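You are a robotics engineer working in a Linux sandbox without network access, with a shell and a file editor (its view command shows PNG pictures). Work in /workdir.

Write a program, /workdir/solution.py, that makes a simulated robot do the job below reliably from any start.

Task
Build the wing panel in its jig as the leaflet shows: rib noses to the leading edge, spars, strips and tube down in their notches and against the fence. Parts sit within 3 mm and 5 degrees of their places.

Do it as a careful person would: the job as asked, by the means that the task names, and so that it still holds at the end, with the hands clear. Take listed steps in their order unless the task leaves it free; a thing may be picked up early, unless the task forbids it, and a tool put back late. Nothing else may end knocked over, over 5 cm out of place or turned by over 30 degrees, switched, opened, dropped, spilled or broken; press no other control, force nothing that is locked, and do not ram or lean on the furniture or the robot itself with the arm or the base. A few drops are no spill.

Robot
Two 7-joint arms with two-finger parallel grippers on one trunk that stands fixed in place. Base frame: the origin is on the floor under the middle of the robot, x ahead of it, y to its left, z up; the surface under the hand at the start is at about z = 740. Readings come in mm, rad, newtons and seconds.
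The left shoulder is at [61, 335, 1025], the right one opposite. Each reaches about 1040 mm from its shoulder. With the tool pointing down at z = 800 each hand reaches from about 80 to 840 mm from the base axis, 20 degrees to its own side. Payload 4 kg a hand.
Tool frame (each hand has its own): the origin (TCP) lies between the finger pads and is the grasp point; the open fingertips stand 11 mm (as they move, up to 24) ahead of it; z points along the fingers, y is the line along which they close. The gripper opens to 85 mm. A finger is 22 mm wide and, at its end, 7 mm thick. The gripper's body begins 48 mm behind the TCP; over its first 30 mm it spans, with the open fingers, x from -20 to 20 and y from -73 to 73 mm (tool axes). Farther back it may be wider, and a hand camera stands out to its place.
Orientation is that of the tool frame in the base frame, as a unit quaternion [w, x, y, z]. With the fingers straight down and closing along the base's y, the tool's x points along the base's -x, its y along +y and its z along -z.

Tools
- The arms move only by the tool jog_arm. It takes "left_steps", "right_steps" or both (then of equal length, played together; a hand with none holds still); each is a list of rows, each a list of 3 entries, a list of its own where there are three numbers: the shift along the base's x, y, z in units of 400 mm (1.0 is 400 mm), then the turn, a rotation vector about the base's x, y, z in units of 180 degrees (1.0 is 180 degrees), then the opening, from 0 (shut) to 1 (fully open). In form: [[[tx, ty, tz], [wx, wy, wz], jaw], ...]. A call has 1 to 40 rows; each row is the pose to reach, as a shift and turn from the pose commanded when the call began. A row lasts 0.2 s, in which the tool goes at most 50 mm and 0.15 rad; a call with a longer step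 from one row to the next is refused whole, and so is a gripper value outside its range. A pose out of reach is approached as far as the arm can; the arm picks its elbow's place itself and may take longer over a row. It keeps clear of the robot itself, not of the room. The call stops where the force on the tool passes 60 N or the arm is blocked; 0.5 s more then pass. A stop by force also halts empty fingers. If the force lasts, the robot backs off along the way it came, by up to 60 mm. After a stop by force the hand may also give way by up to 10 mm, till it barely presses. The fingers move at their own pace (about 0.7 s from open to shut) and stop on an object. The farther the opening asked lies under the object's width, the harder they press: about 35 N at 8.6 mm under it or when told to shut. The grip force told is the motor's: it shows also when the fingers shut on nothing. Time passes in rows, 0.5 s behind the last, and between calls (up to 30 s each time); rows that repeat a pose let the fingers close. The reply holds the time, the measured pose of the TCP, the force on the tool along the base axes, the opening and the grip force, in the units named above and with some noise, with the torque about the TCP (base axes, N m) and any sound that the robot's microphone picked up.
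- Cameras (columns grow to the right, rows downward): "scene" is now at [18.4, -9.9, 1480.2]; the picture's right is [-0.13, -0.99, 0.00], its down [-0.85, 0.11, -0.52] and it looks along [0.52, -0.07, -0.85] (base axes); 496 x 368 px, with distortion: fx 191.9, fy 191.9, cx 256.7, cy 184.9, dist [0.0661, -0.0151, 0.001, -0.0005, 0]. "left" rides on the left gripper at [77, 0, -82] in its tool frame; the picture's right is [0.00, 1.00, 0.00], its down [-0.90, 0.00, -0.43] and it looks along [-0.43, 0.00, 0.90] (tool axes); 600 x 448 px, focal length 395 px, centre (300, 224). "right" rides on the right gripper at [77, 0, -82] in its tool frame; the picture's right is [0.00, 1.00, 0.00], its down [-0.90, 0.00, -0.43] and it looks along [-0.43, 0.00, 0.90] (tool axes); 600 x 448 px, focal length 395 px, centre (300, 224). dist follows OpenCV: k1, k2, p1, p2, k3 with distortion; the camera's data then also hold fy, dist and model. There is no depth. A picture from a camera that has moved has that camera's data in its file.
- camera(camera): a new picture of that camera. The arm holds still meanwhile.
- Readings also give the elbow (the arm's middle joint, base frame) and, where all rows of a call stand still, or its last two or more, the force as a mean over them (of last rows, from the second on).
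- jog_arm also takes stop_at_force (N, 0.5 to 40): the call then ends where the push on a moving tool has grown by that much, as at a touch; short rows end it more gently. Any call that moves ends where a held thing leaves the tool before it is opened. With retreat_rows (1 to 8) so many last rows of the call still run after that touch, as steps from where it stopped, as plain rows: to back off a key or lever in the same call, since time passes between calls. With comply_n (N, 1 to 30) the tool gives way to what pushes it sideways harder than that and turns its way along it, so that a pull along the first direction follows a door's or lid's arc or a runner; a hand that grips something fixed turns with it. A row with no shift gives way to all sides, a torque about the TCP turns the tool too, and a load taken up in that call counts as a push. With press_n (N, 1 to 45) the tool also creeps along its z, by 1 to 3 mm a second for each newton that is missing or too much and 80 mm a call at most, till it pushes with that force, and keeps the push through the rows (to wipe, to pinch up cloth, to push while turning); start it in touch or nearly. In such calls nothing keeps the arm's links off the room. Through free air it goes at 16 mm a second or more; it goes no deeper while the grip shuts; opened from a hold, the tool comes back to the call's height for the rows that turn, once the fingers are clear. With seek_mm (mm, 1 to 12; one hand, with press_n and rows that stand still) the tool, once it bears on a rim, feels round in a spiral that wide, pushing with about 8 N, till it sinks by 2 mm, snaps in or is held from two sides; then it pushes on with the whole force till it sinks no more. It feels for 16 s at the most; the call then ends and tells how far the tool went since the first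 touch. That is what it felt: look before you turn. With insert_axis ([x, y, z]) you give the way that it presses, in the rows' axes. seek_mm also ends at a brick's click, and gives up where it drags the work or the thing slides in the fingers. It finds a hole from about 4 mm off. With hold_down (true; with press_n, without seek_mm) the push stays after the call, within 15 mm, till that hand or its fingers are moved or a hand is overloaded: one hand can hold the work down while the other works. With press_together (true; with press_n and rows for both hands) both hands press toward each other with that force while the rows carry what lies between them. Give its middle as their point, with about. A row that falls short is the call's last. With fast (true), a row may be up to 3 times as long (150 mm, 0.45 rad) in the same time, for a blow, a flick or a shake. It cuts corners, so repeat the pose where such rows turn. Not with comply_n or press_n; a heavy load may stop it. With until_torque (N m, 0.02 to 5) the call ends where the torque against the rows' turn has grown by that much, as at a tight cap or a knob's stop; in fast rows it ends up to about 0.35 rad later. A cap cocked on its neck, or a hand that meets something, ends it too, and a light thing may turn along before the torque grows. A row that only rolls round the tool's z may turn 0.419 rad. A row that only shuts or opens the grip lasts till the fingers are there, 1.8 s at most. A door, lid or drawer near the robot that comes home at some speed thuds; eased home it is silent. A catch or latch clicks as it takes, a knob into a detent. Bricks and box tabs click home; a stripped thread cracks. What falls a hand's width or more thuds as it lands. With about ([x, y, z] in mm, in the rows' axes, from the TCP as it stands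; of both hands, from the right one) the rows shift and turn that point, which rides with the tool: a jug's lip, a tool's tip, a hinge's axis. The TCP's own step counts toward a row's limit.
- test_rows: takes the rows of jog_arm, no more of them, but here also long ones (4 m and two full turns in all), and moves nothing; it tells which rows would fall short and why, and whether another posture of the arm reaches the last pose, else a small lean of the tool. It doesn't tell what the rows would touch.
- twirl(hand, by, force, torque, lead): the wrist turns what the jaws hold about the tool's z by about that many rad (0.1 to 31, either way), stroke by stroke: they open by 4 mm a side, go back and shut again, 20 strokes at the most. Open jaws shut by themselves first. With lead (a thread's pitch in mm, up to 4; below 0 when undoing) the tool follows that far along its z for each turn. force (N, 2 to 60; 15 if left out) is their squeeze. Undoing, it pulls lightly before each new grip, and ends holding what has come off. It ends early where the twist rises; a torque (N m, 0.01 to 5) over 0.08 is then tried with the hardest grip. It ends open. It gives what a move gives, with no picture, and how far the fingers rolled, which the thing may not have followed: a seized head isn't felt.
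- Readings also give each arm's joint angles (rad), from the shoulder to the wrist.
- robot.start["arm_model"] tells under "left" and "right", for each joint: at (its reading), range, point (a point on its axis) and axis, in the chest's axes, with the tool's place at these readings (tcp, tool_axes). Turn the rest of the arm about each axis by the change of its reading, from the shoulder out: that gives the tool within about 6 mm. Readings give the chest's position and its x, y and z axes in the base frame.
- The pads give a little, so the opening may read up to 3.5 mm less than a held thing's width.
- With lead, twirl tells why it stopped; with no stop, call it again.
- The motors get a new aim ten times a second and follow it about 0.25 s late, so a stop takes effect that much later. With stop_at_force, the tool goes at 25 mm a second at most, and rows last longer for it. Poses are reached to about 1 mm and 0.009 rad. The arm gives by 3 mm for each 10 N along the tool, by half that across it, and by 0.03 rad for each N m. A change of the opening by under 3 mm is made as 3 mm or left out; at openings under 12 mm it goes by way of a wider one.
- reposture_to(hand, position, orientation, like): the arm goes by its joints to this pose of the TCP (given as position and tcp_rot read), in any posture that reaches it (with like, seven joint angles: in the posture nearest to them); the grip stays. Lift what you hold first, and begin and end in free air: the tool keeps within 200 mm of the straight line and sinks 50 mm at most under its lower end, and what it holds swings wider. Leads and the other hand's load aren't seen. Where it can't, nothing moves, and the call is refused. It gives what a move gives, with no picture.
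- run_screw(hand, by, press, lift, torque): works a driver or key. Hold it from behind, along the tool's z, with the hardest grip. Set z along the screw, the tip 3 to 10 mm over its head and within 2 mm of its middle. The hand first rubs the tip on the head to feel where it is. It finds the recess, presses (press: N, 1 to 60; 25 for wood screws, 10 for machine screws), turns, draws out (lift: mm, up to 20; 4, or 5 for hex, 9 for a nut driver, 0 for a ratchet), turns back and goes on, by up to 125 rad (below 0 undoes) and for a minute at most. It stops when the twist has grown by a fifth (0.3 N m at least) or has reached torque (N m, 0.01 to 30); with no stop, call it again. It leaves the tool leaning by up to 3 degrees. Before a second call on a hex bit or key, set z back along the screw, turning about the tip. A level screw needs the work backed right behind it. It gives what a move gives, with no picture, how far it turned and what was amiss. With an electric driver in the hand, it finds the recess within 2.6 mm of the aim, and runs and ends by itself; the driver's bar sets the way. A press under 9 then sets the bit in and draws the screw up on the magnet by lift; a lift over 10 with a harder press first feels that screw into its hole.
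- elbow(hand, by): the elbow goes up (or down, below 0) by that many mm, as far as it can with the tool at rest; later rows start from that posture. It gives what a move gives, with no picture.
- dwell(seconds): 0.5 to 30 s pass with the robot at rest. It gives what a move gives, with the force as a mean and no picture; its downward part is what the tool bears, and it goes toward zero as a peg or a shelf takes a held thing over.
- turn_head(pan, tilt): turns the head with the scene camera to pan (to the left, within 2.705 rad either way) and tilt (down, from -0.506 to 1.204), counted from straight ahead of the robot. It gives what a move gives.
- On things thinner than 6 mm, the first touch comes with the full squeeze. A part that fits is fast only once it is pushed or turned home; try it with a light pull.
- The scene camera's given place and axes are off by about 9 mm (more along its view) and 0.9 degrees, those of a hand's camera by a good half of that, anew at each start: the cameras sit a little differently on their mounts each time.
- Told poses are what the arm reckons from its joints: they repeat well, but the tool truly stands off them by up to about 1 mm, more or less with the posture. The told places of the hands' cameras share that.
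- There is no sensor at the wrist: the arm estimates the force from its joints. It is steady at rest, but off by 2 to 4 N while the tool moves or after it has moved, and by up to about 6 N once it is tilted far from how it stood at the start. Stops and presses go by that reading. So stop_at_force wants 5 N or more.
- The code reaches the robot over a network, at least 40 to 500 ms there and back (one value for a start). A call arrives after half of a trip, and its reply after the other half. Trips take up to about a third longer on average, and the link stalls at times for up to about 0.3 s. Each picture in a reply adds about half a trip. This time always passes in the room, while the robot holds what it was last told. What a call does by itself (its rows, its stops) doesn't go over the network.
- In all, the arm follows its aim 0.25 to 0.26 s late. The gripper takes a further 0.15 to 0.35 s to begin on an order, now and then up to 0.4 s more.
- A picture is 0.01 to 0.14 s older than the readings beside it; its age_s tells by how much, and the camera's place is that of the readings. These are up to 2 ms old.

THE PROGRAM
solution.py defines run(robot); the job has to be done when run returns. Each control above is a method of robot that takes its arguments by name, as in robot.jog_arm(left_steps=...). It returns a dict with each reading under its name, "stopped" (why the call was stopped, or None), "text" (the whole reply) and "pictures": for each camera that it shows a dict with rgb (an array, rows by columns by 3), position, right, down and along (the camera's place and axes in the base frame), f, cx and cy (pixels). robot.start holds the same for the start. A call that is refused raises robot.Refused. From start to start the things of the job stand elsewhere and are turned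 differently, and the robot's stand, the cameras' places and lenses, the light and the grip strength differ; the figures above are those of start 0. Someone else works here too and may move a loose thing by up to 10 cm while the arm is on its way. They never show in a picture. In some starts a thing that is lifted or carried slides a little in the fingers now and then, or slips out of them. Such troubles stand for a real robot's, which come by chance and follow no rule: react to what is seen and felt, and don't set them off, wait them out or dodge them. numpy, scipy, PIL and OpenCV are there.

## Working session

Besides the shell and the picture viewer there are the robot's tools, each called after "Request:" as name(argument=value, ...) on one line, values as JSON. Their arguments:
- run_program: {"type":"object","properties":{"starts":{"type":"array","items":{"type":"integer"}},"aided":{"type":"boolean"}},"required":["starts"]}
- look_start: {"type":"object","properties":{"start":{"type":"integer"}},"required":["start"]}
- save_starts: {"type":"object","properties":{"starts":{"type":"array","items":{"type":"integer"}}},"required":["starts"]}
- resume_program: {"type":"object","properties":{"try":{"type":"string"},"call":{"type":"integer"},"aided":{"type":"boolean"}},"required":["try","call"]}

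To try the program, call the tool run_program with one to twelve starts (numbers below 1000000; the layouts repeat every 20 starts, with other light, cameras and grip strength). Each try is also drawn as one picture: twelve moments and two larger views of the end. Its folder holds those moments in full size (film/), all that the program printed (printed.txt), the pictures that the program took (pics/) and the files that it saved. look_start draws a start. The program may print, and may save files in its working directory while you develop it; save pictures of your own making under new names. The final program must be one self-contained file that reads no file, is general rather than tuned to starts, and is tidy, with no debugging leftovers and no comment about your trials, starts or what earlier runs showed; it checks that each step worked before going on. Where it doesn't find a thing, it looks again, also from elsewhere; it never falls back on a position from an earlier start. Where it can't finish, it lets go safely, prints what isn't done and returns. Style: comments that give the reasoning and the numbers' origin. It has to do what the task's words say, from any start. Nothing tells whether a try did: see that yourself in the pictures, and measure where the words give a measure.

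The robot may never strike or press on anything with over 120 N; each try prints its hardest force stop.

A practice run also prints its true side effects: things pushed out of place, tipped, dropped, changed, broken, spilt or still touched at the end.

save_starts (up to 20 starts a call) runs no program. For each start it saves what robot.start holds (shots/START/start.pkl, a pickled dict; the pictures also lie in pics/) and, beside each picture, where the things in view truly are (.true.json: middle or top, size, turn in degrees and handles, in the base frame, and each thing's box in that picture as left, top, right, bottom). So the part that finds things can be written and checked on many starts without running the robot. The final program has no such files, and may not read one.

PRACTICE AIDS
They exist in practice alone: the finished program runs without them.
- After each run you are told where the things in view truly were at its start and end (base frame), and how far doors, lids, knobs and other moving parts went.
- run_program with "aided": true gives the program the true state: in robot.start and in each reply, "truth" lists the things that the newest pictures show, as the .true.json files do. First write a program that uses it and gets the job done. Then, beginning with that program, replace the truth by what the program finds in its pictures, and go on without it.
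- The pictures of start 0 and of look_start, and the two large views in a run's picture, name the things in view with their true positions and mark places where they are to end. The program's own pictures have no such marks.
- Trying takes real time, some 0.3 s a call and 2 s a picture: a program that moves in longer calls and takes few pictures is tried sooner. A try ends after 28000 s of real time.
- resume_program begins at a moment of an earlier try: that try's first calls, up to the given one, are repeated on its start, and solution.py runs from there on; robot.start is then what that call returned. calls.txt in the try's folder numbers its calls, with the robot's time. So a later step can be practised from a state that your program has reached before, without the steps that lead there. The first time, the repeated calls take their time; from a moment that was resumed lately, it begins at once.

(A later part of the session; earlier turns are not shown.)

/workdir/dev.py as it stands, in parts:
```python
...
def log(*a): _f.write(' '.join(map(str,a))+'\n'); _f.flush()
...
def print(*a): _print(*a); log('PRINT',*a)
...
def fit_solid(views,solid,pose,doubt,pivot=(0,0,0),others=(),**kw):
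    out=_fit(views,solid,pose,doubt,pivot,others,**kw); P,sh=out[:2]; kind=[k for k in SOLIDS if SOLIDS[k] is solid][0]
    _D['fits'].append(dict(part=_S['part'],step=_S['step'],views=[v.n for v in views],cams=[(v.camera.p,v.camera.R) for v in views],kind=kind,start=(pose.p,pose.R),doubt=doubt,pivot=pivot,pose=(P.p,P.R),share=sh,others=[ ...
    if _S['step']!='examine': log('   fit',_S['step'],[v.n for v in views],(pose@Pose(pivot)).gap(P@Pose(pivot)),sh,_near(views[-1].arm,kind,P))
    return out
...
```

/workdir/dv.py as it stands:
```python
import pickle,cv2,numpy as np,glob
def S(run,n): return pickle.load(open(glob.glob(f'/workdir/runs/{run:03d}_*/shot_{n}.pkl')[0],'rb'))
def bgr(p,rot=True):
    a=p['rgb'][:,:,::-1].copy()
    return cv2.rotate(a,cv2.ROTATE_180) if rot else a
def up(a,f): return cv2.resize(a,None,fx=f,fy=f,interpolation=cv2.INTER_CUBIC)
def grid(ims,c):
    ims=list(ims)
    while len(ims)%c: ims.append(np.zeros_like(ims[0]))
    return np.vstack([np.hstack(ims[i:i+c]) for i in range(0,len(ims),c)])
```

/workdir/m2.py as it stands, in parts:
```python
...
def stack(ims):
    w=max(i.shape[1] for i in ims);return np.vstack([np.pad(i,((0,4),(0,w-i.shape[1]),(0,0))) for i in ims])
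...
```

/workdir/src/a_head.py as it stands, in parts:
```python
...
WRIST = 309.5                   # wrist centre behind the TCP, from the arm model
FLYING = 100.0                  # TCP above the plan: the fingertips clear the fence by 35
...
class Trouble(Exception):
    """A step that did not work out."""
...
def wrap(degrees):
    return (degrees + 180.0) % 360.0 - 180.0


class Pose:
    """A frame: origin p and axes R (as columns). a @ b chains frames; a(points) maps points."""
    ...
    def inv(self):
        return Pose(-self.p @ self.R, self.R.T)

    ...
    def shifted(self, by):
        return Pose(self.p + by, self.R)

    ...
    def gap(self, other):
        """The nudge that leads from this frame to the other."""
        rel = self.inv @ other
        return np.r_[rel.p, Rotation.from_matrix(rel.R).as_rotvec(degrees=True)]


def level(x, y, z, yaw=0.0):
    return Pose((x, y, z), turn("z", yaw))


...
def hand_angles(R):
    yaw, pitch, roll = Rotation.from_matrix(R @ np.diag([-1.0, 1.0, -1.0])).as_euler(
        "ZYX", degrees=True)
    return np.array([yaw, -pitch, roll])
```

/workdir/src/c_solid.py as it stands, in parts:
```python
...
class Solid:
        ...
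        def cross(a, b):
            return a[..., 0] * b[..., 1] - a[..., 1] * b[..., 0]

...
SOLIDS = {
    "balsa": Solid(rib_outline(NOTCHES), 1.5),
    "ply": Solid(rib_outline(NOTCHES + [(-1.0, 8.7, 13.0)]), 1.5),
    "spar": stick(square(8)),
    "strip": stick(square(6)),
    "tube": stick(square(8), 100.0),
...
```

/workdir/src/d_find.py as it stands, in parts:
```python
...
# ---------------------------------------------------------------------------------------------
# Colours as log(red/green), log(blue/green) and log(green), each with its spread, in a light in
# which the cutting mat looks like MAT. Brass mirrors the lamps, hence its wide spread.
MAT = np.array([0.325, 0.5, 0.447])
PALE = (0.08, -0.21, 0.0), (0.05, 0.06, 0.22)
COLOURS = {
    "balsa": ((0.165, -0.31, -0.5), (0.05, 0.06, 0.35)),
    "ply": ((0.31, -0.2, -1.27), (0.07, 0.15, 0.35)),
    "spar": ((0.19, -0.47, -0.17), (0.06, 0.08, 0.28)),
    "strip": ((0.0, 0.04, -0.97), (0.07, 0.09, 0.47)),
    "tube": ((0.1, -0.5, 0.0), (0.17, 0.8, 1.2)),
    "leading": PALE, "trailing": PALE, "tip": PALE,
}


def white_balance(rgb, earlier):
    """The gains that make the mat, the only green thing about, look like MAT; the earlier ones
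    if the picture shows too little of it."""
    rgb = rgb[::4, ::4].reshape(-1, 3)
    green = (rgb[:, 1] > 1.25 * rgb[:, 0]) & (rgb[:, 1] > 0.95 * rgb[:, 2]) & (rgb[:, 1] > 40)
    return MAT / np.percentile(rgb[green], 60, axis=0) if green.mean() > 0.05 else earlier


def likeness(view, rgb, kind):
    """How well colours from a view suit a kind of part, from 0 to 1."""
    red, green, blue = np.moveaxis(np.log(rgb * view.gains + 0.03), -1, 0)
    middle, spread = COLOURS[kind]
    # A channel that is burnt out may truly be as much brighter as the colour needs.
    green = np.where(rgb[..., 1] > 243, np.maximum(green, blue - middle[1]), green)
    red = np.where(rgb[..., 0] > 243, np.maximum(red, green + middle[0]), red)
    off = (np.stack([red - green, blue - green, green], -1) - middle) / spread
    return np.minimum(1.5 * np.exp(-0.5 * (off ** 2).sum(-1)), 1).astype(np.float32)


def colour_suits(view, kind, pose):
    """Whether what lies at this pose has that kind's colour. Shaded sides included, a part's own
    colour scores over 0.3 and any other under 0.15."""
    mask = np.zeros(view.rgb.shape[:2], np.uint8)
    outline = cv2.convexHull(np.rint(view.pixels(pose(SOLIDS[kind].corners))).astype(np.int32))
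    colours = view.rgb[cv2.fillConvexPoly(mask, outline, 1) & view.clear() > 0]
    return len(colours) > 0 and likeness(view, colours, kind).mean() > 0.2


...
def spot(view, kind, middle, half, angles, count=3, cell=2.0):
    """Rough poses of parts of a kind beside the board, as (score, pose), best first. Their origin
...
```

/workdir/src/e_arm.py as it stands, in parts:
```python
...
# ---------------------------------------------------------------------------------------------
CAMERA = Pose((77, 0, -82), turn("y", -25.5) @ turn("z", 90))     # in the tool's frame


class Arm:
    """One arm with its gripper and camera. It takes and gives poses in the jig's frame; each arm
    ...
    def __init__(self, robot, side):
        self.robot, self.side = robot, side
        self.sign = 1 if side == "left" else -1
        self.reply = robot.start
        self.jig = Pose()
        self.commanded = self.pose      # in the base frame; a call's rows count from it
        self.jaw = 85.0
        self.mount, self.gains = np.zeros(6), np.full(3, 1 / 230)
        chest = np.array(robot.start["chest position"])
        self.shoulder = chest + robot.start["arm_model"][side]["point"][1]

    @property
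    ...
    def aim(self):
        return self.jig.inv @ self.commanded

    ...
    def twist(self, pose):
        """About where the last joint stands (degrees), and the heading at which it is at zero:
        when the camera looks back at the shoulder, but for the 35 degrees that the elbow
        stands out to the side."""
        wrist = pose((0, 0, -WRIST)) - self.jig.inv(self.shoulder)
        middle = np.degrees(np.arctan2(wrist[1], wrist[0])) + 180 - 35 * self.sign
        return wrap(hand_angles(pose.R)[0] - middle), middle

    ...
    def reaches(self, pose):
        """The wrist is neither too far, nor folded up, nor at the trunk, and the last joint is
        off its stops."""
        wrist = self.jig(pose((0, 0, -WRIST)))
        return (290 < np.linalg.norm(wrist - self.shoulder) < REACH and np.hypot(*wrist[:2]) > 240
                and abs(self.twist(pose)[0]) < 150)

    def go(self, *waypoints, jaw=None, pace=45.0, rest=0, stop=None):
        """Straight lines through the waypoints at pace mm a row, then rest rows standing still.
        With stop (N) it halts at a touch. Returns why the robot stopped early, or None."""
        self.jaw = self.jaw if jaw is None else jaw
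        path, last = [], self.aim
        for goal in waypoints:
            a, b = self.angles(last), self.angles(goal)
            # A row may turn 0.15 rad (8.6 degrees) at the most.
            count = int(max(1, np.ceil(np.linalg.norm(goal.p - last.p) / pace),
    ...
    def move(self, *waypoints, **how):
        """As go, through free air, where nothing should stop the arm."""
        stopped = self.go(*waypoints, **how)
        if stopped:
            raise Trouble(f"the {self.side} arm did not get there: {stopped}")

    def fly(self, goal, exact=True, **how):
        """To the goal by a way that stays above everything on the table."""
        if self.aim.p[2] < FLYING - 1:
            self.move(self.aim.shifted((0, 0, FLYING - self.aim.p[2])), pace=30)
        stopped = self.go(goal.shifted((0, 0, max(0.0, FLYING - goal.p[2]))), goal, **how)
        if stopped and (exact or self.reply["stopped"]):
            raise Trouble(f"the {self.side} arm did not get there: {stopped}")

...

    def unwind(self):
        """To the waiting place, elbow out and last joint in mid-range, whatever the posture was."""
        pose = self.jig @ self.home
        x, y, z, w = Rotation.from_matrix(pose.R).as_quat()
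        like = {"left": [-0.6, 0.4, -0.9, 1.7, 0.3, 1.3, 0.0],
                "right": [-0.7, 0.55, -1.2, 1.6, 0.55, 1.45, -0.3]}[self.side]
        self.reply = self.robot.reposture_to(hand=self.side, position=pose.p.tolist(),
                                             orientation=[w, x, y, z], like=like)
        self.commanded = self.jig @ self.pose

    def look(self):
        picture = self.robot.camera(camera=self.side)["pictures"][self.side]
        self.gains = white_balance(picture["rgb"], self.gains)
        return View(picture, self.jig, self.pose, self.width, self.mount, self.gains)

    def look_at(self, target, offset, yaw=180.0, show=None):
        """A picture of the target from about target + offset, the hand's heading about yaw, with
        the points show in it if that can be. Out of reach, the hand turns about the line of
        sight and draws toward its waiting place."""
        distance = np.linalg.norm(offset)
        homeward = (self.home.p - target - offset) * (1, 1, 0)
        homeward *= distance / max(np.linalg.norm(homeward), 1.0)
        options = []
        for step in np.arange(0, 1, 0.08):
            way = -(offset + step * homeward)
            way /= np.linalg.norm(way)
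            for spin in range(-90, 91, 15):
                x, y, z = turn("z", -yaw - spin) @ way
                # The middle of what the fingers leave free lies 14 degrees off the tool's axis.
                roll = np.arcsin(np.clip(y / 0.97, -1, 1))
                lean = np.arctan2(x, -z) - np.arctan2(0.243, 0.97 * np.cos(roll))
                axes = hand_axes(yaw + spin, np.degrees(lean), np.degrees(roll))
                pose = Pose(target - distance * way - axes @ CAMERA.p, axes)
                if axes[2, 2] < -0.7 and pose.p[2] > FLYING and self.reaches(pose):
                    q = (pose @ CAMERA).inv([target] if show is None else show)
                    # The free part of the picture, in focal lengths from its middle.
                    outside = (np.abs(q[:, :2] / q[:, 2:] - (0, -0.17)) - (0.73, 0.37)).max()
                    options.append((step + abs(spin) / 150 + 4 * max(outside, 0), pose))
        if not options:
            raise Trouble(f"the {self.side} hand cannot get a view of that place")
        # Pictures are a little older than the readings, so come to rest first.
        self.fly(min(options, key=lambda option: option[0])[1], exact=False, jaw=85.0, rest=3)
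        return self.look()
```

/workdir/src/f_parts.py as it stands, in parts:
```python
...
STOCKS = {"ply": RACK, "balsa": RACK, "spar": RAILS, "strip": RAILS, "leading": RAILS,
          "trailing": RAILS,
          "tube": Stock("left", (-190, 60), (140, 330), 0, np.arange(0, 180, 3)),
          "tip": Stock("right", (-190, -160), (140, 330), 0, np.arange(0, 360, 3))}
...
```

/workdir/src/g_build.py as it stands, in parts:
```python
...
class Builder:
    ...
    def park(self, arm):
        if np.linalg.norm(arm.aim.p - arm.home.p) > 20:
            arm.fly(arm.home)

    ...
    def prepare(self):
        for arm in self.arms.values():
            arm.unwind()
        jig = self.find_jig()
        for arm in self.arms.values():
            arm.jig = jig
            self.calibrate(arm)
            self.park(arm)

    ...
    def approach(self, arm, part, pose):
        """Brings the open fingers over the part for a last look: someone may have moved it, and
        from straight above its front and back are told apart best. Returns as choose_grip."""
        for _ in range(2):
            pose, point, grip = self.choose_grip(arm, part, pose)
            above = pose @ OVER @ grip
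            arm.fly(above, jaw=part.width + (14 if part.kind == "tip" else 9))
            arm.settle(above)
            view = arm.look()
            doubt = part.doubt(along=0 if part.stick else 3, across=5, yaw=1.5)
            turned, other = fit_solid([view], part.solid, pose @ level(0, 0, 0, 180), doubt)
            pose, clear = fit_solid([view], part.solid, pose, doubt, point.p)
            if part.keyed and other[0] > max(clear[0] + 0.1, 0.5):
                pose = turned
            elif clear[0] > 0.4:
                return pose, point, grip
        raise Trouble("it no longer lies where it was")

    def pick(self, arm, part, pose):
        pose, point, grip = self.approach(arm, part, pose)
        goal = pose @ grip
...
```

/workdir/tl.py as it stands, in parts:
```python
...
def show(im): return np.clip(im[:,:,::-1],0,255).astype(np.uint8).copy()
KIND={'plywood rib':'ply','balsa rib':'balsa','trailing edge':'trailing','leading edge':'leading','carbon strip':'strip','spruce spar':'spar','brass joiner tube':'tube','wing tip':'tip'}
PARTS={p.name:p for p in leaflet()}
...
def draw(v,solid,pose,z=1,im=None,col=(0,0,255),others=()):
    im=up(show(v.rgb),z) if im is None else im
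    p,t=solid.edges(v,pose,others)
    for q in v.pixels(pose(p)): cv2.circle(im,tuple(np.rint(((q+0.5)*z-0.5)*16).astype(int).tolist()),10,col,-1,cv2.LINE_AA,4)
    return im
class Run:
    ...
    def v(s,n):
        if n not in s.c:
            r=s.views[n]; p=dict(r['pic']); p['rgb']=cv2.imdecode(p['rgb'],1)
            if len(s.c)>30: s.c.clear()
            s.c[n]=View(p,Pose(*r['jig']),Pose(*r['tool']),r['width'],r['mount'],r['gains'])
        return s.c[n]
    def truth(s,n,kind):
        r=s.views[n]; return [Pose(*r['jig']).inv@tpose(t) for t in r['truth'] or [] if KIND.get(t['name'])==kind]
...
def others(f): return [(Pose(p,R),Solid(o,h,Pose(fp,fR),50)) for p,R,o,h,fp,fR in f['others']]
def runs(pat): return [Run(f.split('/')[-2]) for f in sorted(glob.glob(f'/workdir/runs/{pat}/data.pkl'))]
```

View /workdir/v/a.png

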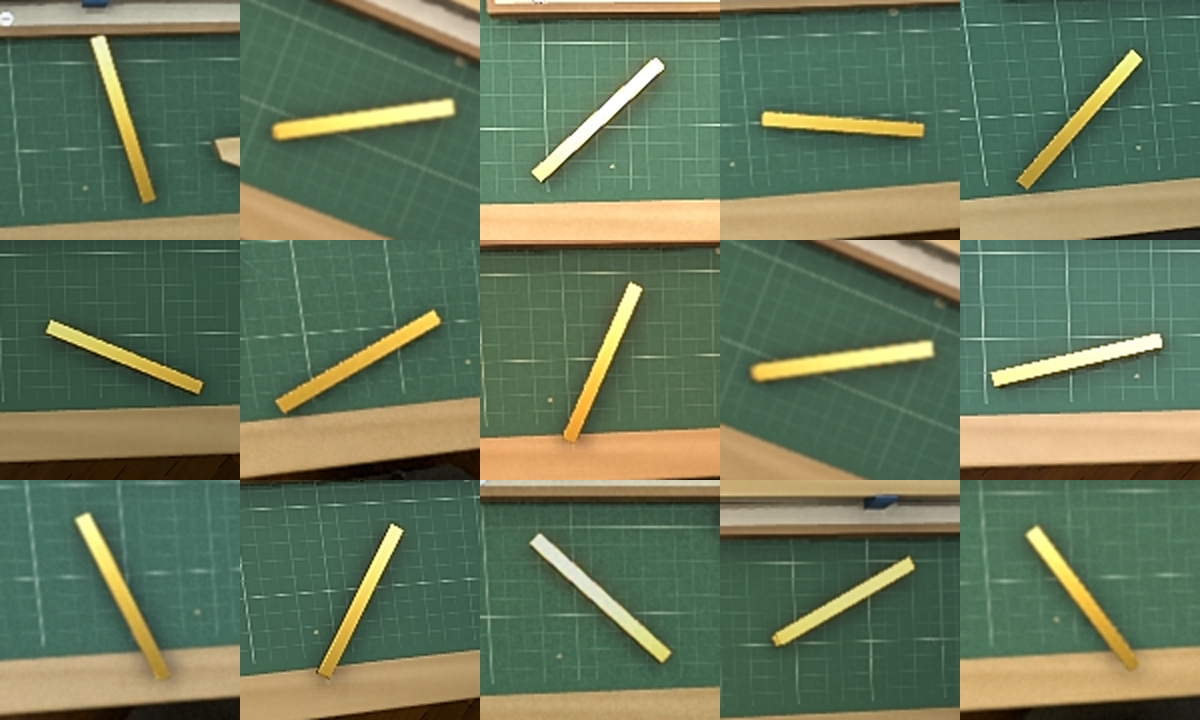

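```bash
cd /workdir && cat > t34.py <<'E'
from tl import *
import sys
def trace(name,a,b):
    r=Run(name); print(name)
    for c in r.calls[a-1:b]:
        if c['call']!='jog_arm' or not c['truth']: continue
        p=PARTS[c['part']]; s=p.stock.side; rep=c['rep']
        if s+'_steps' not in c['kw']: continue
        w,x,y,z=rep[s+'_tcp_rot']; H=Pose(rep[s+'_position'],Rotation.from_quat((x,y,z,w)).as_matrix())
        C=[t for t in c['truth'] if KIND.get(t['name'])==p.kind]; t=min(C,key=lambda t:np.linalg.norm(H((0,0,20))-t['centre']))
        print(' ',c['n'],c['step'],rep['time'],H.p.round().astype(int),'rel',H.inv(t['centre']).round().astype(int),'z',t['foot_top_z'],'t',t['tilt'],'w',rep[s+'_width'],np.round(rep[s+'_contact_force']).astype(int),(rep['stopped'] or '')[-75:-45])
if __name__=='__main__':
    trace('018_start25',31,37); trace('017_start35',318,334); trace('018_start29',194,197)
E
python3 t34.py; grep -B1 -A7 "fence 1.33" runs/017_start35/log.txt | cut -c1-140;  grep -A12 "call.*trailing" runs/018_start28/log.txt | grep -E "examine|approach|seated"| cut -c1-140; grep -A9 "call.*wing tip" runs/018_start23/log.txt | cut -c1-140
```

```text
018_start25
  31 pick 91.5 [500 331 777] rel [21 -1 21] z [752.0, 760.0] t 0 w 8.0 [1 1 1] 
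  32 pick 92.8 [500 331 792] rel [21  0 21] z [767.0, 775.0] t 0 w 8.0 [ 1  2 -2] 
  33 pick 94.1 [500 331 841] rel [21  0 21] z [816.0, 824.0] t 0 w 8.0 [2 1 0] 
  34 feel_fence 98.2 [415 106 841] rel [21  0 21] z [815.0, 824.0] t 0 w 8.0 [1 2 0] 
  35 feel_fence 99.3 [415 106 827] rel [21  0 21] z [802.0, 810.0] t 0 w 8.0 [1 2 0] 
  36 feel_fence 101.1 [414 106 804] rel [21  0 21] z [779.0, 787.0] t 0 w 8.0 [2 2 2] 
  37 feel_fence 103.0 [414 111 805] rel [23 -1 39] z [762.0, 770.0] t 0 w 0.0 [3 1 0] ): the held thing left the too
017_start35
  318 feel_fence 643.1 [566  18 832] rel [17  0 29] z [802.0, 817.0] t 2 w 11.9 [1 0 0] 
  319 measure 645.1 [737  20 831] rel [16  0 30] z [802.0, 817.0] t 2 w 11.9 [0 1 2] 
  320 measure 646.2 [737  22 831] rel [17  0 29] z [801.0, 816.0] t 3 w 11.9 [0 1 2] 
  321 measure 647.3 [737  21 831] rel [16  0 29] z [802.0, 816.0] t 3 w 11.9 [1 1 2] 
  322 measure 648.4 [737  21 831] rel [17  0 30] z [802.0, 817.0] t 3 w 11.9 [1 1 2] 
  326 lower 657.7 [738  21 835] rel [17  0 30] z [804.0, 822.0] t 3 w 11.9 [1 1 1] 
  327 lower 659.1 [739  21 834] rel [16  0 30] z [804.0, 821.0] t 3 w 11.9 [1 1 1] 
  328 lower 660.2 [738  22 835] rel [17  0 30] z [805.0, 822.0] t 3 w 11.9 [1 1 1] 
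  329 lower 661.3 [738  21 834] rel [17  0 29] z [804.0, 821.0] t 3 w 11.9 [1 1 2] 
  330 lower 664.0 [738  21 807] rel [16  0 30] z [777.0, 794.0] t 3 w 11.9 [1 0 2] 
  331 lower 664.9 [736  21 807] rel [16 -1 29] z [777.0, 794.0] t 3 w 11.9 [1 0 1] 
  332 lower 666.4 [737  21 799] rel [16  0 29] z [769.0, 786.0] t 3 w 11.9 [2 0 3] 
  333 insert 668.1 [736  21 798] rel [16 -2 32] z [759.0, 789.0] t 82 w 16.8 [1 1 2] 
  334 insert 669.6 [736  21 815] rel [ 8 -2 53] z [762.0, 775.0] t 85 w 16.8 [0 1 1] 
018_start29
  194 pick 378.5 [ 514 -518  792] rel [-13   0  22] z [756.0, 783.0] t 0 w 2.9 [-1 -2  0] 
  195 pick 379.7 [ 514 -518  807] rel [-13   0  22] z [772.0, 799.0] t 0 w 2.9 [ 0 -1  0] 
  196 pick 380.6 [ 513 -518  853] rel [-14   0  84] z [756.0, 783.0] t 0 w 0.0 [-1  1  0] ): the held thing left the too
  197 let_go 382.2 [ 514 -518  853] rel [-14   1  84] z [756.0, 783.0] t 0 w 6.0 [-1  2  1] 
    STOP 317 feel_fence the force on the tool changed by as much
   fence 1.33
   jig 73 [-0.22  0.14  0.36  0.01 -0.01  0.  ] 0.0
   fit measure [72] [ 0.    0.   -9.15  0.27 -0.   -0.  ] [0.58 0.29] T[-0.4 -0.1  9. ] y-0 t3
   fit measure [73] [ 0.46 -0.    0.    0.    0.   -0.39] [0.56 0.  ] T[-0.2 -0.6  8.9] y0 t3
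   lower 332 -1.19 [ 0.5   0.18 -1.19 -0.07  0.24  0.16] [2.2, 0.3, 3.1] 11.9 T[-0.4 -1.2  9.1] y-0 t3
   fit seated [74] [ 0.   -0.67  4.38  0.04  0.    0.  ] [0.58 0.49] T[ 0.7 -0.8 -5.4] y-0 t85
676s call 338 trailing edge
   spot 75 trailing [(0.55, 38, 408, 102), (0.23, -92, 432, 91), (0.09, 190, 460, 114)]
   examine 75 1.12 [0.59, 1.12, 0.46, 0.56] [ 0.8  -2.22  0.    0.    0.   -0.48] T[ 0.8  1.2 -0.7] y0 t0
   fit approach [76] [-0.8  -0.    0.    0.    0.    0.02] [0.94 0.  ] T[ 0.  -1.2 -0.7] y-180 t0
   fit approach [76] [0.19 0.   0.   0.   0.   0.03] [0.83 0.  ] T[ 0.6  1.2 -0.7] y0 t0
   fit approach [77] [-0.67 -0.    0.    0.    0.    0.03] [0.82 0.26] T[ 0.7  1.2 -0.7] y0 t0
   fit approach [77] [-0.38 -0.    0.    0.    0.    0.1 ] [0.75 0.15] T[ 0.4 -1.2 -0.7] y-180 t0
828s call 422 wing tip
   spot 89 tip [(0.57, -202, -36, -111), (0.08, -148, 40, -141), (0.01, -108, 42, -171)]
   examine 90 1.31 [1.31] [ 0.88 -0.73  0.    0.    0.   -0.91] 
   grip [-0. -0.  0.] [-64.    1.2  12.5]
   fit approach [91] [4.16 1.82 0.   0.   0.   0.49] [0.29 0.14] 
   fit approach [91] [0.91 0.02 0.   0.   0.   0.05] [0.81 0.45] 
   TROUBLE 435 insert the right arm did not get there: it fell short
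PRINT wing tip: the right arm did not get there: it fell short
   spot 92 tip [(0.6, -202, -36, -111), (0.08, -148, 40, -141), (0.0, -108, 42, -171)]
   examine 93 1.23 [1.23] [ 1.07 -0.07  0.    0.    0.   -0.18] 
```

```bash
cd /workdir && cat > t35.py <<'E'
from tl import *
for name,ns in (('018_start23',range(424,437)),('018_start22',range(55,72))):
    r=Run(name)
    for n in ns:
        c=r.calls[n-1]; rep=c['rep']
        if c['call']=='jog_arm' and 'right_steps' in c['kw'] and len(c['kw']['right_steps'])>4:
            w,x,y,z=rep['right_tcp_rot']; R=Rotation.from_quat((x,y,z,w)).as_matrix()
            print(n,c['step'],np.round(rep['right_position']).astype(int),hand_angles(R).round().astype(int),np.degrees(rep['right_joint angles']).round().astype(int),np.round(rep['right_elbow']).astype(int),(np.array(c['kw']['right_steps'][-1][0])*400).round(),(np.array(c['kw']['right_steps'][-1][1])*180).round())
st=pickle.load(open('shots/0/start.pkl','rb')); print(np.degrees(st['arm_model']['right']['range']).round().tolist())
r=Run('017_start35'); f=[f for f in r.fits if f['views']==[72]][0]; v=r.v(72); v.camera=Pose(*f['cams'][0])
a=draw(v,SOLIDS['leading'],Pose(*f['pose']),2,others=others(f))[300:750,100:1100]
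r=Run('018_start31'); n=[n for n,v in enumerate(r.views) if v['part']=='rib 4' and v['step']=='examine'][1]
b=up(show(r.v(n).rgb),2)[100:550,100:1100]
cv2.imwrite('v/a.png',np.vstack([a,b]))
E
python3 t35.py; grep -l test_rows runs/*/calls.txt | head -3; grep -n -A6 "test_rows" m*.py | head -30
```

```text
425 examine [ 371 -149  920] [159  11   0] [-122  -30 -126  106  -31   70  -12] [ 160 -141 1388] [ 131.  117. -194.] [  7.  35. -20.]
427 approach [378 -83 800] [-112    0    0] [-128  -36 -155  113  -25   36   57] [ 198 -123 1365] [   6.   65. -120.] [  5. -11.  89.]
431 pick [377 -84 768] [-112    0    0] [-128  -40 -155  114  -31   32   63] [ 214 -105 1346] [  0.   0. -32.] [0. 0. 0.]
435 insert [ 489 -279  844] [-4  0  0] [-173  -31 -176  106   -3   43  175] [ 274 -286 1385] [ 115. -202.    0.] [  0.   0. 112.]
436 let_go [377 -84 845] [-112    0    0] [-112  -36 -131  111  -36   49   69] [ 141  -92 1362] [-112.  194.   -0.] [   1.   -0. -108.]
61 seated [496 -26 986] [ 0 16 20] [-18  50 -89 100  63  61 100] [ 360 -439 1299] [  0.   0. -40.] [0. 0. 0.]
63 locate [ 459 -284 1129] [180 -25   0] [-70 -12 -63 100 -15  61   9] [  19 -244 1435] [ -38. -259.  142.] [  61.   31. -165.]
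65 examine [ 540 -218  934] [-89  11   0] [-12  48 -62  82  49  85  37] [ 358 -403 1313] [  82.   67. -194.] [-28.  28.  88.]
67 approach [ 549 -235  830] [180 -32   0] [ 41  35  34 127  50 -13 -69] [ 247 -176 1369] [   9.  -17. -105.] [ 34. -33. -86.]
71 approach [ 533 -232  830] [  0 -32   0] [ 18  61  23  58 160 -97   3] [ 413 -221 1227] [-16.   3. -22.] [  -0.   -0. -180.]
[[-175.0, 175.0], [-126.0, 126.0], [-175.0, 175.0], [2.0, 145.0], [-175.0, 175.0], [-117.0, 117.0], [-175.0, 175.0]]
```

View /workdir/v/a.png

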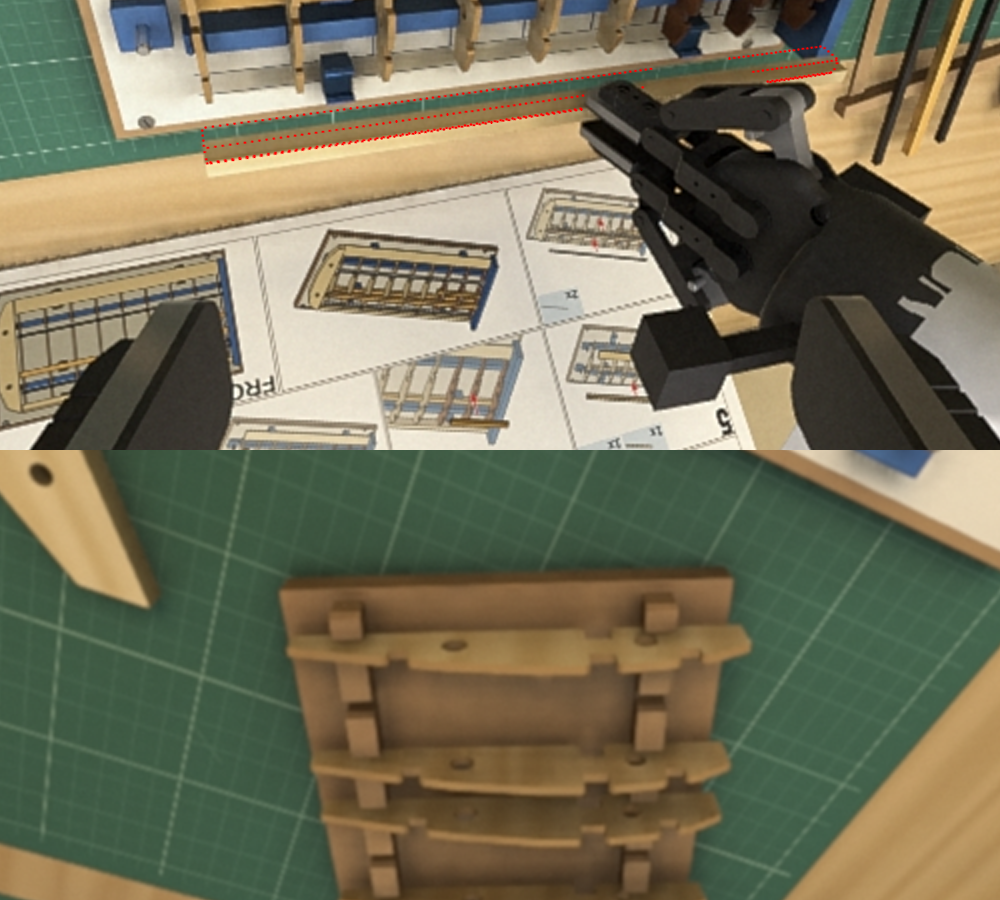

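```bash
cd /workdir && cat > t36.py <<'E'
from tl import *
rows={}
for r in runs('018_*'):
    for v in r.views:
        s=1 if v['side']=='left' else -1; T=Pose(*v['jig'])@Pose(*v['tool']); sh=np.array([61,335*s,1025.]); w=T((0,0,-WRIST))-sh; e=np.array(v['elbow'])-sh
        w/=np.linalg.norm(w); side=np.cross((0,0,1),w); side/=np.linalg.norm(side); up_=np.cross(w,side)
        sw=s*np.degrees(np.arctan2(e@side,e@up_)); q=np.degrees(v['q'])
        k='' if not v['part'] else PARTS[v['part']].kind; k={'ply':'rib','balsa':'rib','tube':'tube','tip':'tip','':''}.get(k,'stick')
        rows.setdefault((v['side'][0],v['step'],k),[]).append((sw,wrap(q[6]+s*v['twist']),q[5],abs(q[6]),v['tool'][0][2]))
for k,x in sorted(rows.items()):
    x=np.array(x); print(*k,len(x),'swivel',np.percentile(x[:,0],[0,50,100]).round().astype(int),'j7err',np.percentile(x[:,1],[0,50,100]).round().astype(int),'j6',np.percentile(x[:,2],[0,50]).round().astype(int),'j7',int(x[:,3].max()),'z',int(x[:,4].min()))
m=pickle.load(open('shots/0/start.pkl','rb'))['arm_model']
for s in m: print(s,{k:np.round(v,1).tolist() for k,v in m[s].items() if k in('point','axis')})
E
python3 t36.py
```

```text
l approach stick 77 swivel [-81  12  62] j7err [-103   17  100] j6 [-90  43] j7 144 z 51
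l approach tube 18 swivel [-71 -14  49] j7err [-105   56   87] j6 [-84  46] j7 121 z 44
l calibrate  48 swivel [ 4 23 82] j7err [-13  15  44] j6 [24 67] j7 128 z 101
l examine stick 77 swivel [-76  28  75] j7err [-119   11   70] j6 [-98  75] j7 113 z 178
l examine tube 30 swivel [-62   5  44] j7err [-108   22   64] j6 [-79  60] j7 120 z 166
l locate stick 81 swivel [-89 -11  66] j7err [-103   43   93] j6 [-98  63] j7 155 z 372
l locate tube 20 swivel [-120  -40    7] j7err [-65  72 116] j6 [-117   71] j7 175 z 333
l measure rib 107 swivel [ 7 20 34] j7err [ 0 34 73] j6 [ 7 19] j7 80 z 186
l measure stick 100 swivel [-75  30  73] j7err [-132   19   92] j6 [-94  72] j7 107 z 67
l measure tip 10 swivel [-83   1  28] j7err [-87  32 109] j6 [-79  12] j7 161 z 187
l measure tube 11 swivel [-69  18  58] j7err [-124    6   63] j6 [-92  62] j7 99 z 74
r approach rib 112 swivel [-44  60  79] j7err [-133  -12   65] j6 [-97  72] j7 91 z 72
r approach tip 16 swivel [-32   8  84] j7err [-45  28  80] j6 [19 45] j7 135 z 46
r calibrate  52 swivel [ 6 26 50] j7err [-20  13  42] j6 [12 44] j7 121 z 101
r examine rib 130 swivel [-46  71  78] j7err [-111  -11   45] j6 [-72  98] j7 90 z 179
r examine tip 16 swivel [-49  22  61] j7err [-22  13  82] j6 [48 78] j7 96 z 165
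r locate rib 123 swivel [-64  65  92] j7err [-91 -17  56] j6 [-82  83] j7 136 z 375
r locate tip 16 swivel [-82  22  39] j7err [ -2  15 115] j6 [61 79] j7 80 z 360
r measure rib 107 swivel [-37  60  79] j7err [-14   5  50] j6 [62 81] j7 74 z 86
r measure stick 100 swivel [ -8  88 116] j7err [-62 -27  60] j6 [39 84] j7 175 z 272
r measure tip 10 swivel [-35  42  78] j7err [-18  -5  77] j6 [53 63] j7 136 z 76
r measure tube 11 swivel [21 93 99] j7err [-37 -26  20] j6 [48 91] j7 121 z 274
r seated rib 107 swivel [ 4 51 98] j7err [-55 -34 101] j6 [-4 36] j7 124 z 146
r seated stick 69 swivel [ -6  92 122] j7err [-71 -29  59] j6 [32 84] j7 176 z 232
r seated tip 10 swivel [-17  60  82] j7err [-38 -13 109] j6 [26 36] j7 95 z 142
r seated tube 9 swivel [21 92 98] j7err [-39 -27  19] j6 [44 88] j7 119 z 246
left {'point': [[60.0, 330.0, -128.4], [61.5, 335.2, 0.0], [136.9, 320.6, 195.9], [206.8, 294.8, 392.8], [366.6, 161.8, 376.3], [449.6, 96.6, 367.4], [449.5, 96.5, 200.0]], 'axis': [[0.0, 0.0, -1.0], [0.3, 1.0, 0.0], [0.4, -0.1, 0.9], [0.6, 0.8, -0.1], [0.8, -0.6, -0.1], [0.6, 0.8, 0.0], [-0.0, 0.0, -1.0]]}
right {'point': [[60.0, -330.0, -128.4], [56.7, -334.2, 0.0], [142.2, -408.9, 177.2], [228.3, -474.3, 357.8], [387.6, -339.8, 356.0], [470.1, -273.4, 353.5], [470.2, -273.4, 186.0]], 'axis': [[0.0, 0.0, 1.0], [0.6, 0.8, 0.0], [-0.4, 0.3, -0.8], [-0.5, 0.7, 0.5], [-0.8, -0.6, 0.0], [-0.6, 0.8, -0.0], [-0.0, 0.0, 1.0]]}
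```

```bash
cd /workdir
python3 - <<'E'
s=open('src/e_arm.py').read()
s=s.replace('''        chest = np.array(robot.start["chest position"])
        self.shoulder = chest + robot.start["arm_model"][side]["point"][1]
''','''        self.swivel = 55.0              # how far the elbow is turned outward from straight up
        model = robot.start["arm_model"][side]
        chest = Pose(robot.start["chest position"], np.array(robot.start["chest axes"]).T)
        self.points, self.axes = chest(model["point"]), np.array(model["axis"]) @ chest.R.T
        self.zero, self.range = np.array(model["at"]), np.array(model["range"])
        self.tool = self.pose
        self.shoulder = self.points[1]
''')
s=s.replace('''    def go(self''','''    def links(self, joints):
        """For these joint angles, in the base frame: the tool's pose, and each joint's point and
        axis."""
        turns = Rotation.from_rotvec(self.axes * (joints - self.zero)[:, None]).as_matrix()
        moved, points, axes = Pose(), [], []
        for point, axis, R in zip(self.points, self.axes, turns):
            points.append(moved(point))
            axes.append(moved.R @ axis)
            moved = moved @ Pose(point - R @ point, R)
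        return moved @ self.tool, np.array(points), np.array(axes)

    def posture(self, pose):
        """Joint angles for the pose with the elbow out, or None if they would lie near a stop or
        the hand would point along the forearm, where it cannot turn freely."""
        goal = self.jig @ pose
        reach = goal((0, 0, -WRIST)) - self.shoulder
        left = np.cross((0, 0, 1), reach)
        # Normal of the plane through shoulder, elbow and wrist.
        normal = Rotation.from_rotvec(-self.sign * self.swivel * reach / np.linalg.norm(reach),
                                      degrees=True).apply(left / np.linalg.norm(left))
        joints = np.radians(POSTURES[self.side] + [-self.sign * self.twist(pose)[0]])
        for _ in range(40):
            tool, points, axes = self.links(joints)
            # An angle counts like the arc that it makes at 300 mm.
            miss = np.r_[goal.p - tool.p, 300 * Rotation.from_matrix(goal.R @ tool.R.T).as_rotvec(),
                         normal @ (self.shoulder - points[3])]
            if np.abs(miss).max() < 0.5:
                joints = np.radians(wrap(np.degrees(joints)))
                room = np.minimum(joints - self.range[:, 0], self.range[:, 1] - joints).min()
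                return joints if room > 0.15 and joints[5] > 0.3 else None
            rates = np.c_[np.cross(axes, tool.p - points), 300 * axes,
                          np.cross(axes, points[3] - points) @ normal * (np.arange(7) < 3)]
            step = np.linalg.solve(rates @ rates.T + 100 * np.eye(7), rates @ miss)
            joints = joints + step * min(1.0, 0.4 / np.abs(step).max())
        return None

    def go(self''')
a=s.index('    def unwind(self)'); b=s.index('    def look(self)')
s=s[:a]+'''    def swing(self, goal):
        """To a pose high above the table by the joints. Along straight lines the elbow drifts to
        where it likes; this way the posture is always a good one."""
        # On the way the tool may sink 50 mm.
        if self.aim.p[2] < FLYING + 29:
            self.move(self.aim.shifted((0, 0, FLYING + 30 - self.aim.p[2])), pace=30)
        joints = self.posture(goal)
        if joints is None:
            return self.fly(goal)
        pose = self.jig @ goal
        x, y, z, w = Rotation.from_matrix(pose.R).as_quat()
        try:
            self.reply = self.robot.reposture_to(hand=self.side, position=pose.p.tolist(),
                                                 orientation=[w, x, y, z], like=joints.tolist())
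        except self.robot.Refused:
            return self.fly(goal, exact=False)
        self.commanded = pose
        if self.reply["stopped"] or np.linalg.norm(self.pose.p - goal.p) > 8:
            self.commanded = self.jig @ self.pose

'''+s[b:]
s=s.replace("pose.p[2] > FLYING and self.reaches(pose):","pose.p[2] > FLYING + 20 and self.reaches(pose):")
a=s.index('        if not options:')
s=s[:a]+'''        for _, pose in sorted(options, key=lambda option: option[0]):
            if self.posture(pose) is not None:
                self.swing(pose)
                # Pictures are a little older than the readings, so come to rest first.
                self.go(self.aim, jaw=85.0, rest=2)
                return self.look()
        raise Trouble(f"the {self.side} hand cannot get a view of that place")
'''
s=s.replace('''     # in the tool's frame
''','''     # in the tool's frame
# The first six joints (degrees) with the hand ahead of its shoulder and the elbow out.
POSTURES = {"left": [-50, 45, -65, 90, 40, 80], "right": [-50, 45, -65, 90, 40, 80]}
''')
open('src/e_arm.py','w').write(s)

s=open('src/g_build.py').read()
s=s.replace("            arm.fly(arm.home)","            arm.swing(arm.home)")
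s=s.replace('''        for arm in self.arms.values():
            arm.unwind()
''','''        for arm in self.arms.values():
            arm.swing(arm.home)
''')
s=s.replace('''            turned, other = fit_solid([view], part.solid, pose @ level(0, 0, 0, 180), doubt)
            pose, clear = fit_solid([view], part.solid, pose, doubt, point.p)
            if part.keyed and other[0] > max(clear[0] + 0.1, 0.5):
                pose = turned
            elif clear[0] > 0.4:
                return pose, point, grip
''','''            pose, clear = fit_solid([view], part.solid, pose, doubt, point.p)
            if part.kind == "leading":
                turned, other = fit_solid([view], part.solid, pose @ level(0, 0, 0, 180), doubt)
                if other[0] > max(clear[0] + 0.1, 0.5):
                    pose = turned
                    continue
            if clear[0] > 0.4:
                return pose, point, grip
''').replace("from straight above its front and back are told apart best.","the leading edge's round side shows best from straight above.")
open('src/g_build.py','w').write(s)

s=open('src/d_find.py').read()
a=s.index('# Colours as log'); b=s.index('def white_balance')
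s=s[:a]+'''# Colours as log(red/green), log(blue/green) and log(green), each with its spread, in a light in
# which the cutting mat looks like MAT. Brass mirrors the lamps: it runs from gold to white.
MAT = np.array([0.325, 0.5, 0.447])
PALE = [((0.08, -0.21, 0.0), (0.05, 0.06, 0.22))]
COLOURS = {
    "balsa": [((0.165, -0.31, -0.5), (0.05, 0.06, 0.35))],
    "ply": [((0.31, -0.2, -1.27), (0.07, 0.15, 0.35))],
    "spar": [((0.19, -0.47, -0.17), (0.06, 0.08, 0.28))],
    "strip": [((0.0, 0.04, -0.97), (0.07, 0.09, 0.47))],
    "tube": [((0.2, -0.87, -0.3), (0.08, 0.15, 0.5)), ((0.08, -0.62, 0.1), (0.06, 0.12, 0.2)),
             ((-0.02, -0.2, 0.15), (0.06, 0.25, 0.2))],
    "leading": PALE, "trailing": PALE, "tip": PALE,
}


'''+s[b:]
a=s.index('    red, green, blue = np.moveaxis'); b=s.index('def colour_suits')
s=s[:a]+'''    tones = np.moveaxis(np.log(rgb * view.gains + 0.03), -1, 0)
    best = 0.0
    for middle, spread in COLOURS[kind]:
        red, green, blue = tones
        # A channel that is burnt out may truly be as much brighter as the colour needs.
        green = np.where(rgb[..., 1] > 243, np.maximum(green, blue - middle[1]), green)
        red = np.where(rgb[..., 0] > 243, np.maximum(red, green + middle[0]), red)
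        off = (np.stack([red - green, blue - green, green], -1) - middle) / spread
        best = np.maximum(best, np.exp(-0.5 * (off ** 2).sum(-1)))
    return np.minimum(1.5 * best, 1).astype(np.float32)


'''+s[b:]
open('src/d_find.py','w').write(s)
E
cat > t37.py <<'E'
from tl import *
class R: pass
r=Run('018_start20'); rb=R(); rb.start=pickle.load(open('shots/0/start.pkl','rb'))
for side in ('left','right'):
    a=Arm(rb,side); V=[v for v in r.views if v['side']==side]
    print(side,'fk',np.max([np.abs(a.links(np.array(v['q']))[0].gap(Pose(*v['jig'])@Pose(*v['tool']))) for v in V],0))
    q=np.radians(POSTURES[side]+[0]); T,p,_=a.links(q); print(' nominal',T.p.round(),hand_angles(T.R).round(),p[3].round(),np.degrees(a.posture(a.home)).round() if a.posture(a.home) is not None else None)
    t=time.time(); Q=[]
    for v in V:
        a.jig=Pose(*v['jig']); Q.append(a.posture(Pose(*v['tool'])))
    print(' none',[(v['part'],v['step']) for v,q in zip(V,Q) if q is None][:12],(time.time()-t)/len(V)); Q=np.degrees([q for q in Q if q is not None]); print(Q.min(0).round(),Q.max(0).round())
for r in runs('01[578]_*'):
    for n in [n for n,v in enumerate(r.views) if v['part']=='joiner tube' and v['step']=='locate'][:1]:
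        v=r.v(n); T=r.truth(n,'tube')[0]; st=STOCKS['tube']; F=spot(v,'tube',st.middle,st.half,st.angles,2)
        e=[m for m,w in enumerate(r.views) if w['part']=='joiner tube' and w['step']=='examine'][0]; f=[f for f in r.fits if f['views'][-1]==e][-1]
        print(r.name[9:],[(round(s,2),int(np.linalg.norm(P.p-T.p))) for s,P in F],colour_suits(r.v(e),'tube',Pose(*f['pose'])),end='; ')
E
python3 t37.py
```

```text
left fk [1.14 1.17 0.96 0.14 0.17 0.14]
 nominal [478. 448. 930.] [159.   7.   2.] [ 242.  561. 1327.] [-63.  42. -92.  99.  42.  85. -34.]
 none [] 0.0016296686128128408
[ -87.   36. -144.   63.   25.   30. -149.] [  9.  66. -61. 133.  89.  92. 116.]
right fk [0.74 0.95 0.86 0.22 0.23 0.18]
 nominal [ 479. -448.  930.] [-159.    7.   -2.] [ 242. -560. 1327.] [-63.  42. -92.  99.  42.  85. -34.]
 none [] 0.0016098713529282722
[-109.   36. -155.   45.   36.   25. -150.] [ 31.  69. -58. 135.  98.  94. 115.]
24 [(0.48, 2), (0.12, 62)] True; 26 [(0.55, 2), (0.07, 55)] True; 35 [(0.43, 1), (0.26, 193)] True; 20 [(0.38, 1), (0.0, 123)] False; 21 [(0.42, 1), (0.02, 59)] True; 22 [(0.43, 1), (0.0, 141)] False; 23 [(0.48, 2), (0.0, 365)] True; 25 [(0.45, 2), (0.4, 294)] True; 26 [(0.56, 2), (0.07, 55)] True; 27 [(0.53, 1), (0.09, 195)] False; 28 [(0.48, 2), (0.05, 61)] False; 29 [(0.48, 2), (0.05, 57)] False; 30 [(0.52, 2), (0.06, 60)] True; 31 [(0.56, 2), (0.1, 57)] True; 32 [(0.5, 1), (0.05, 60)] False; 
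```

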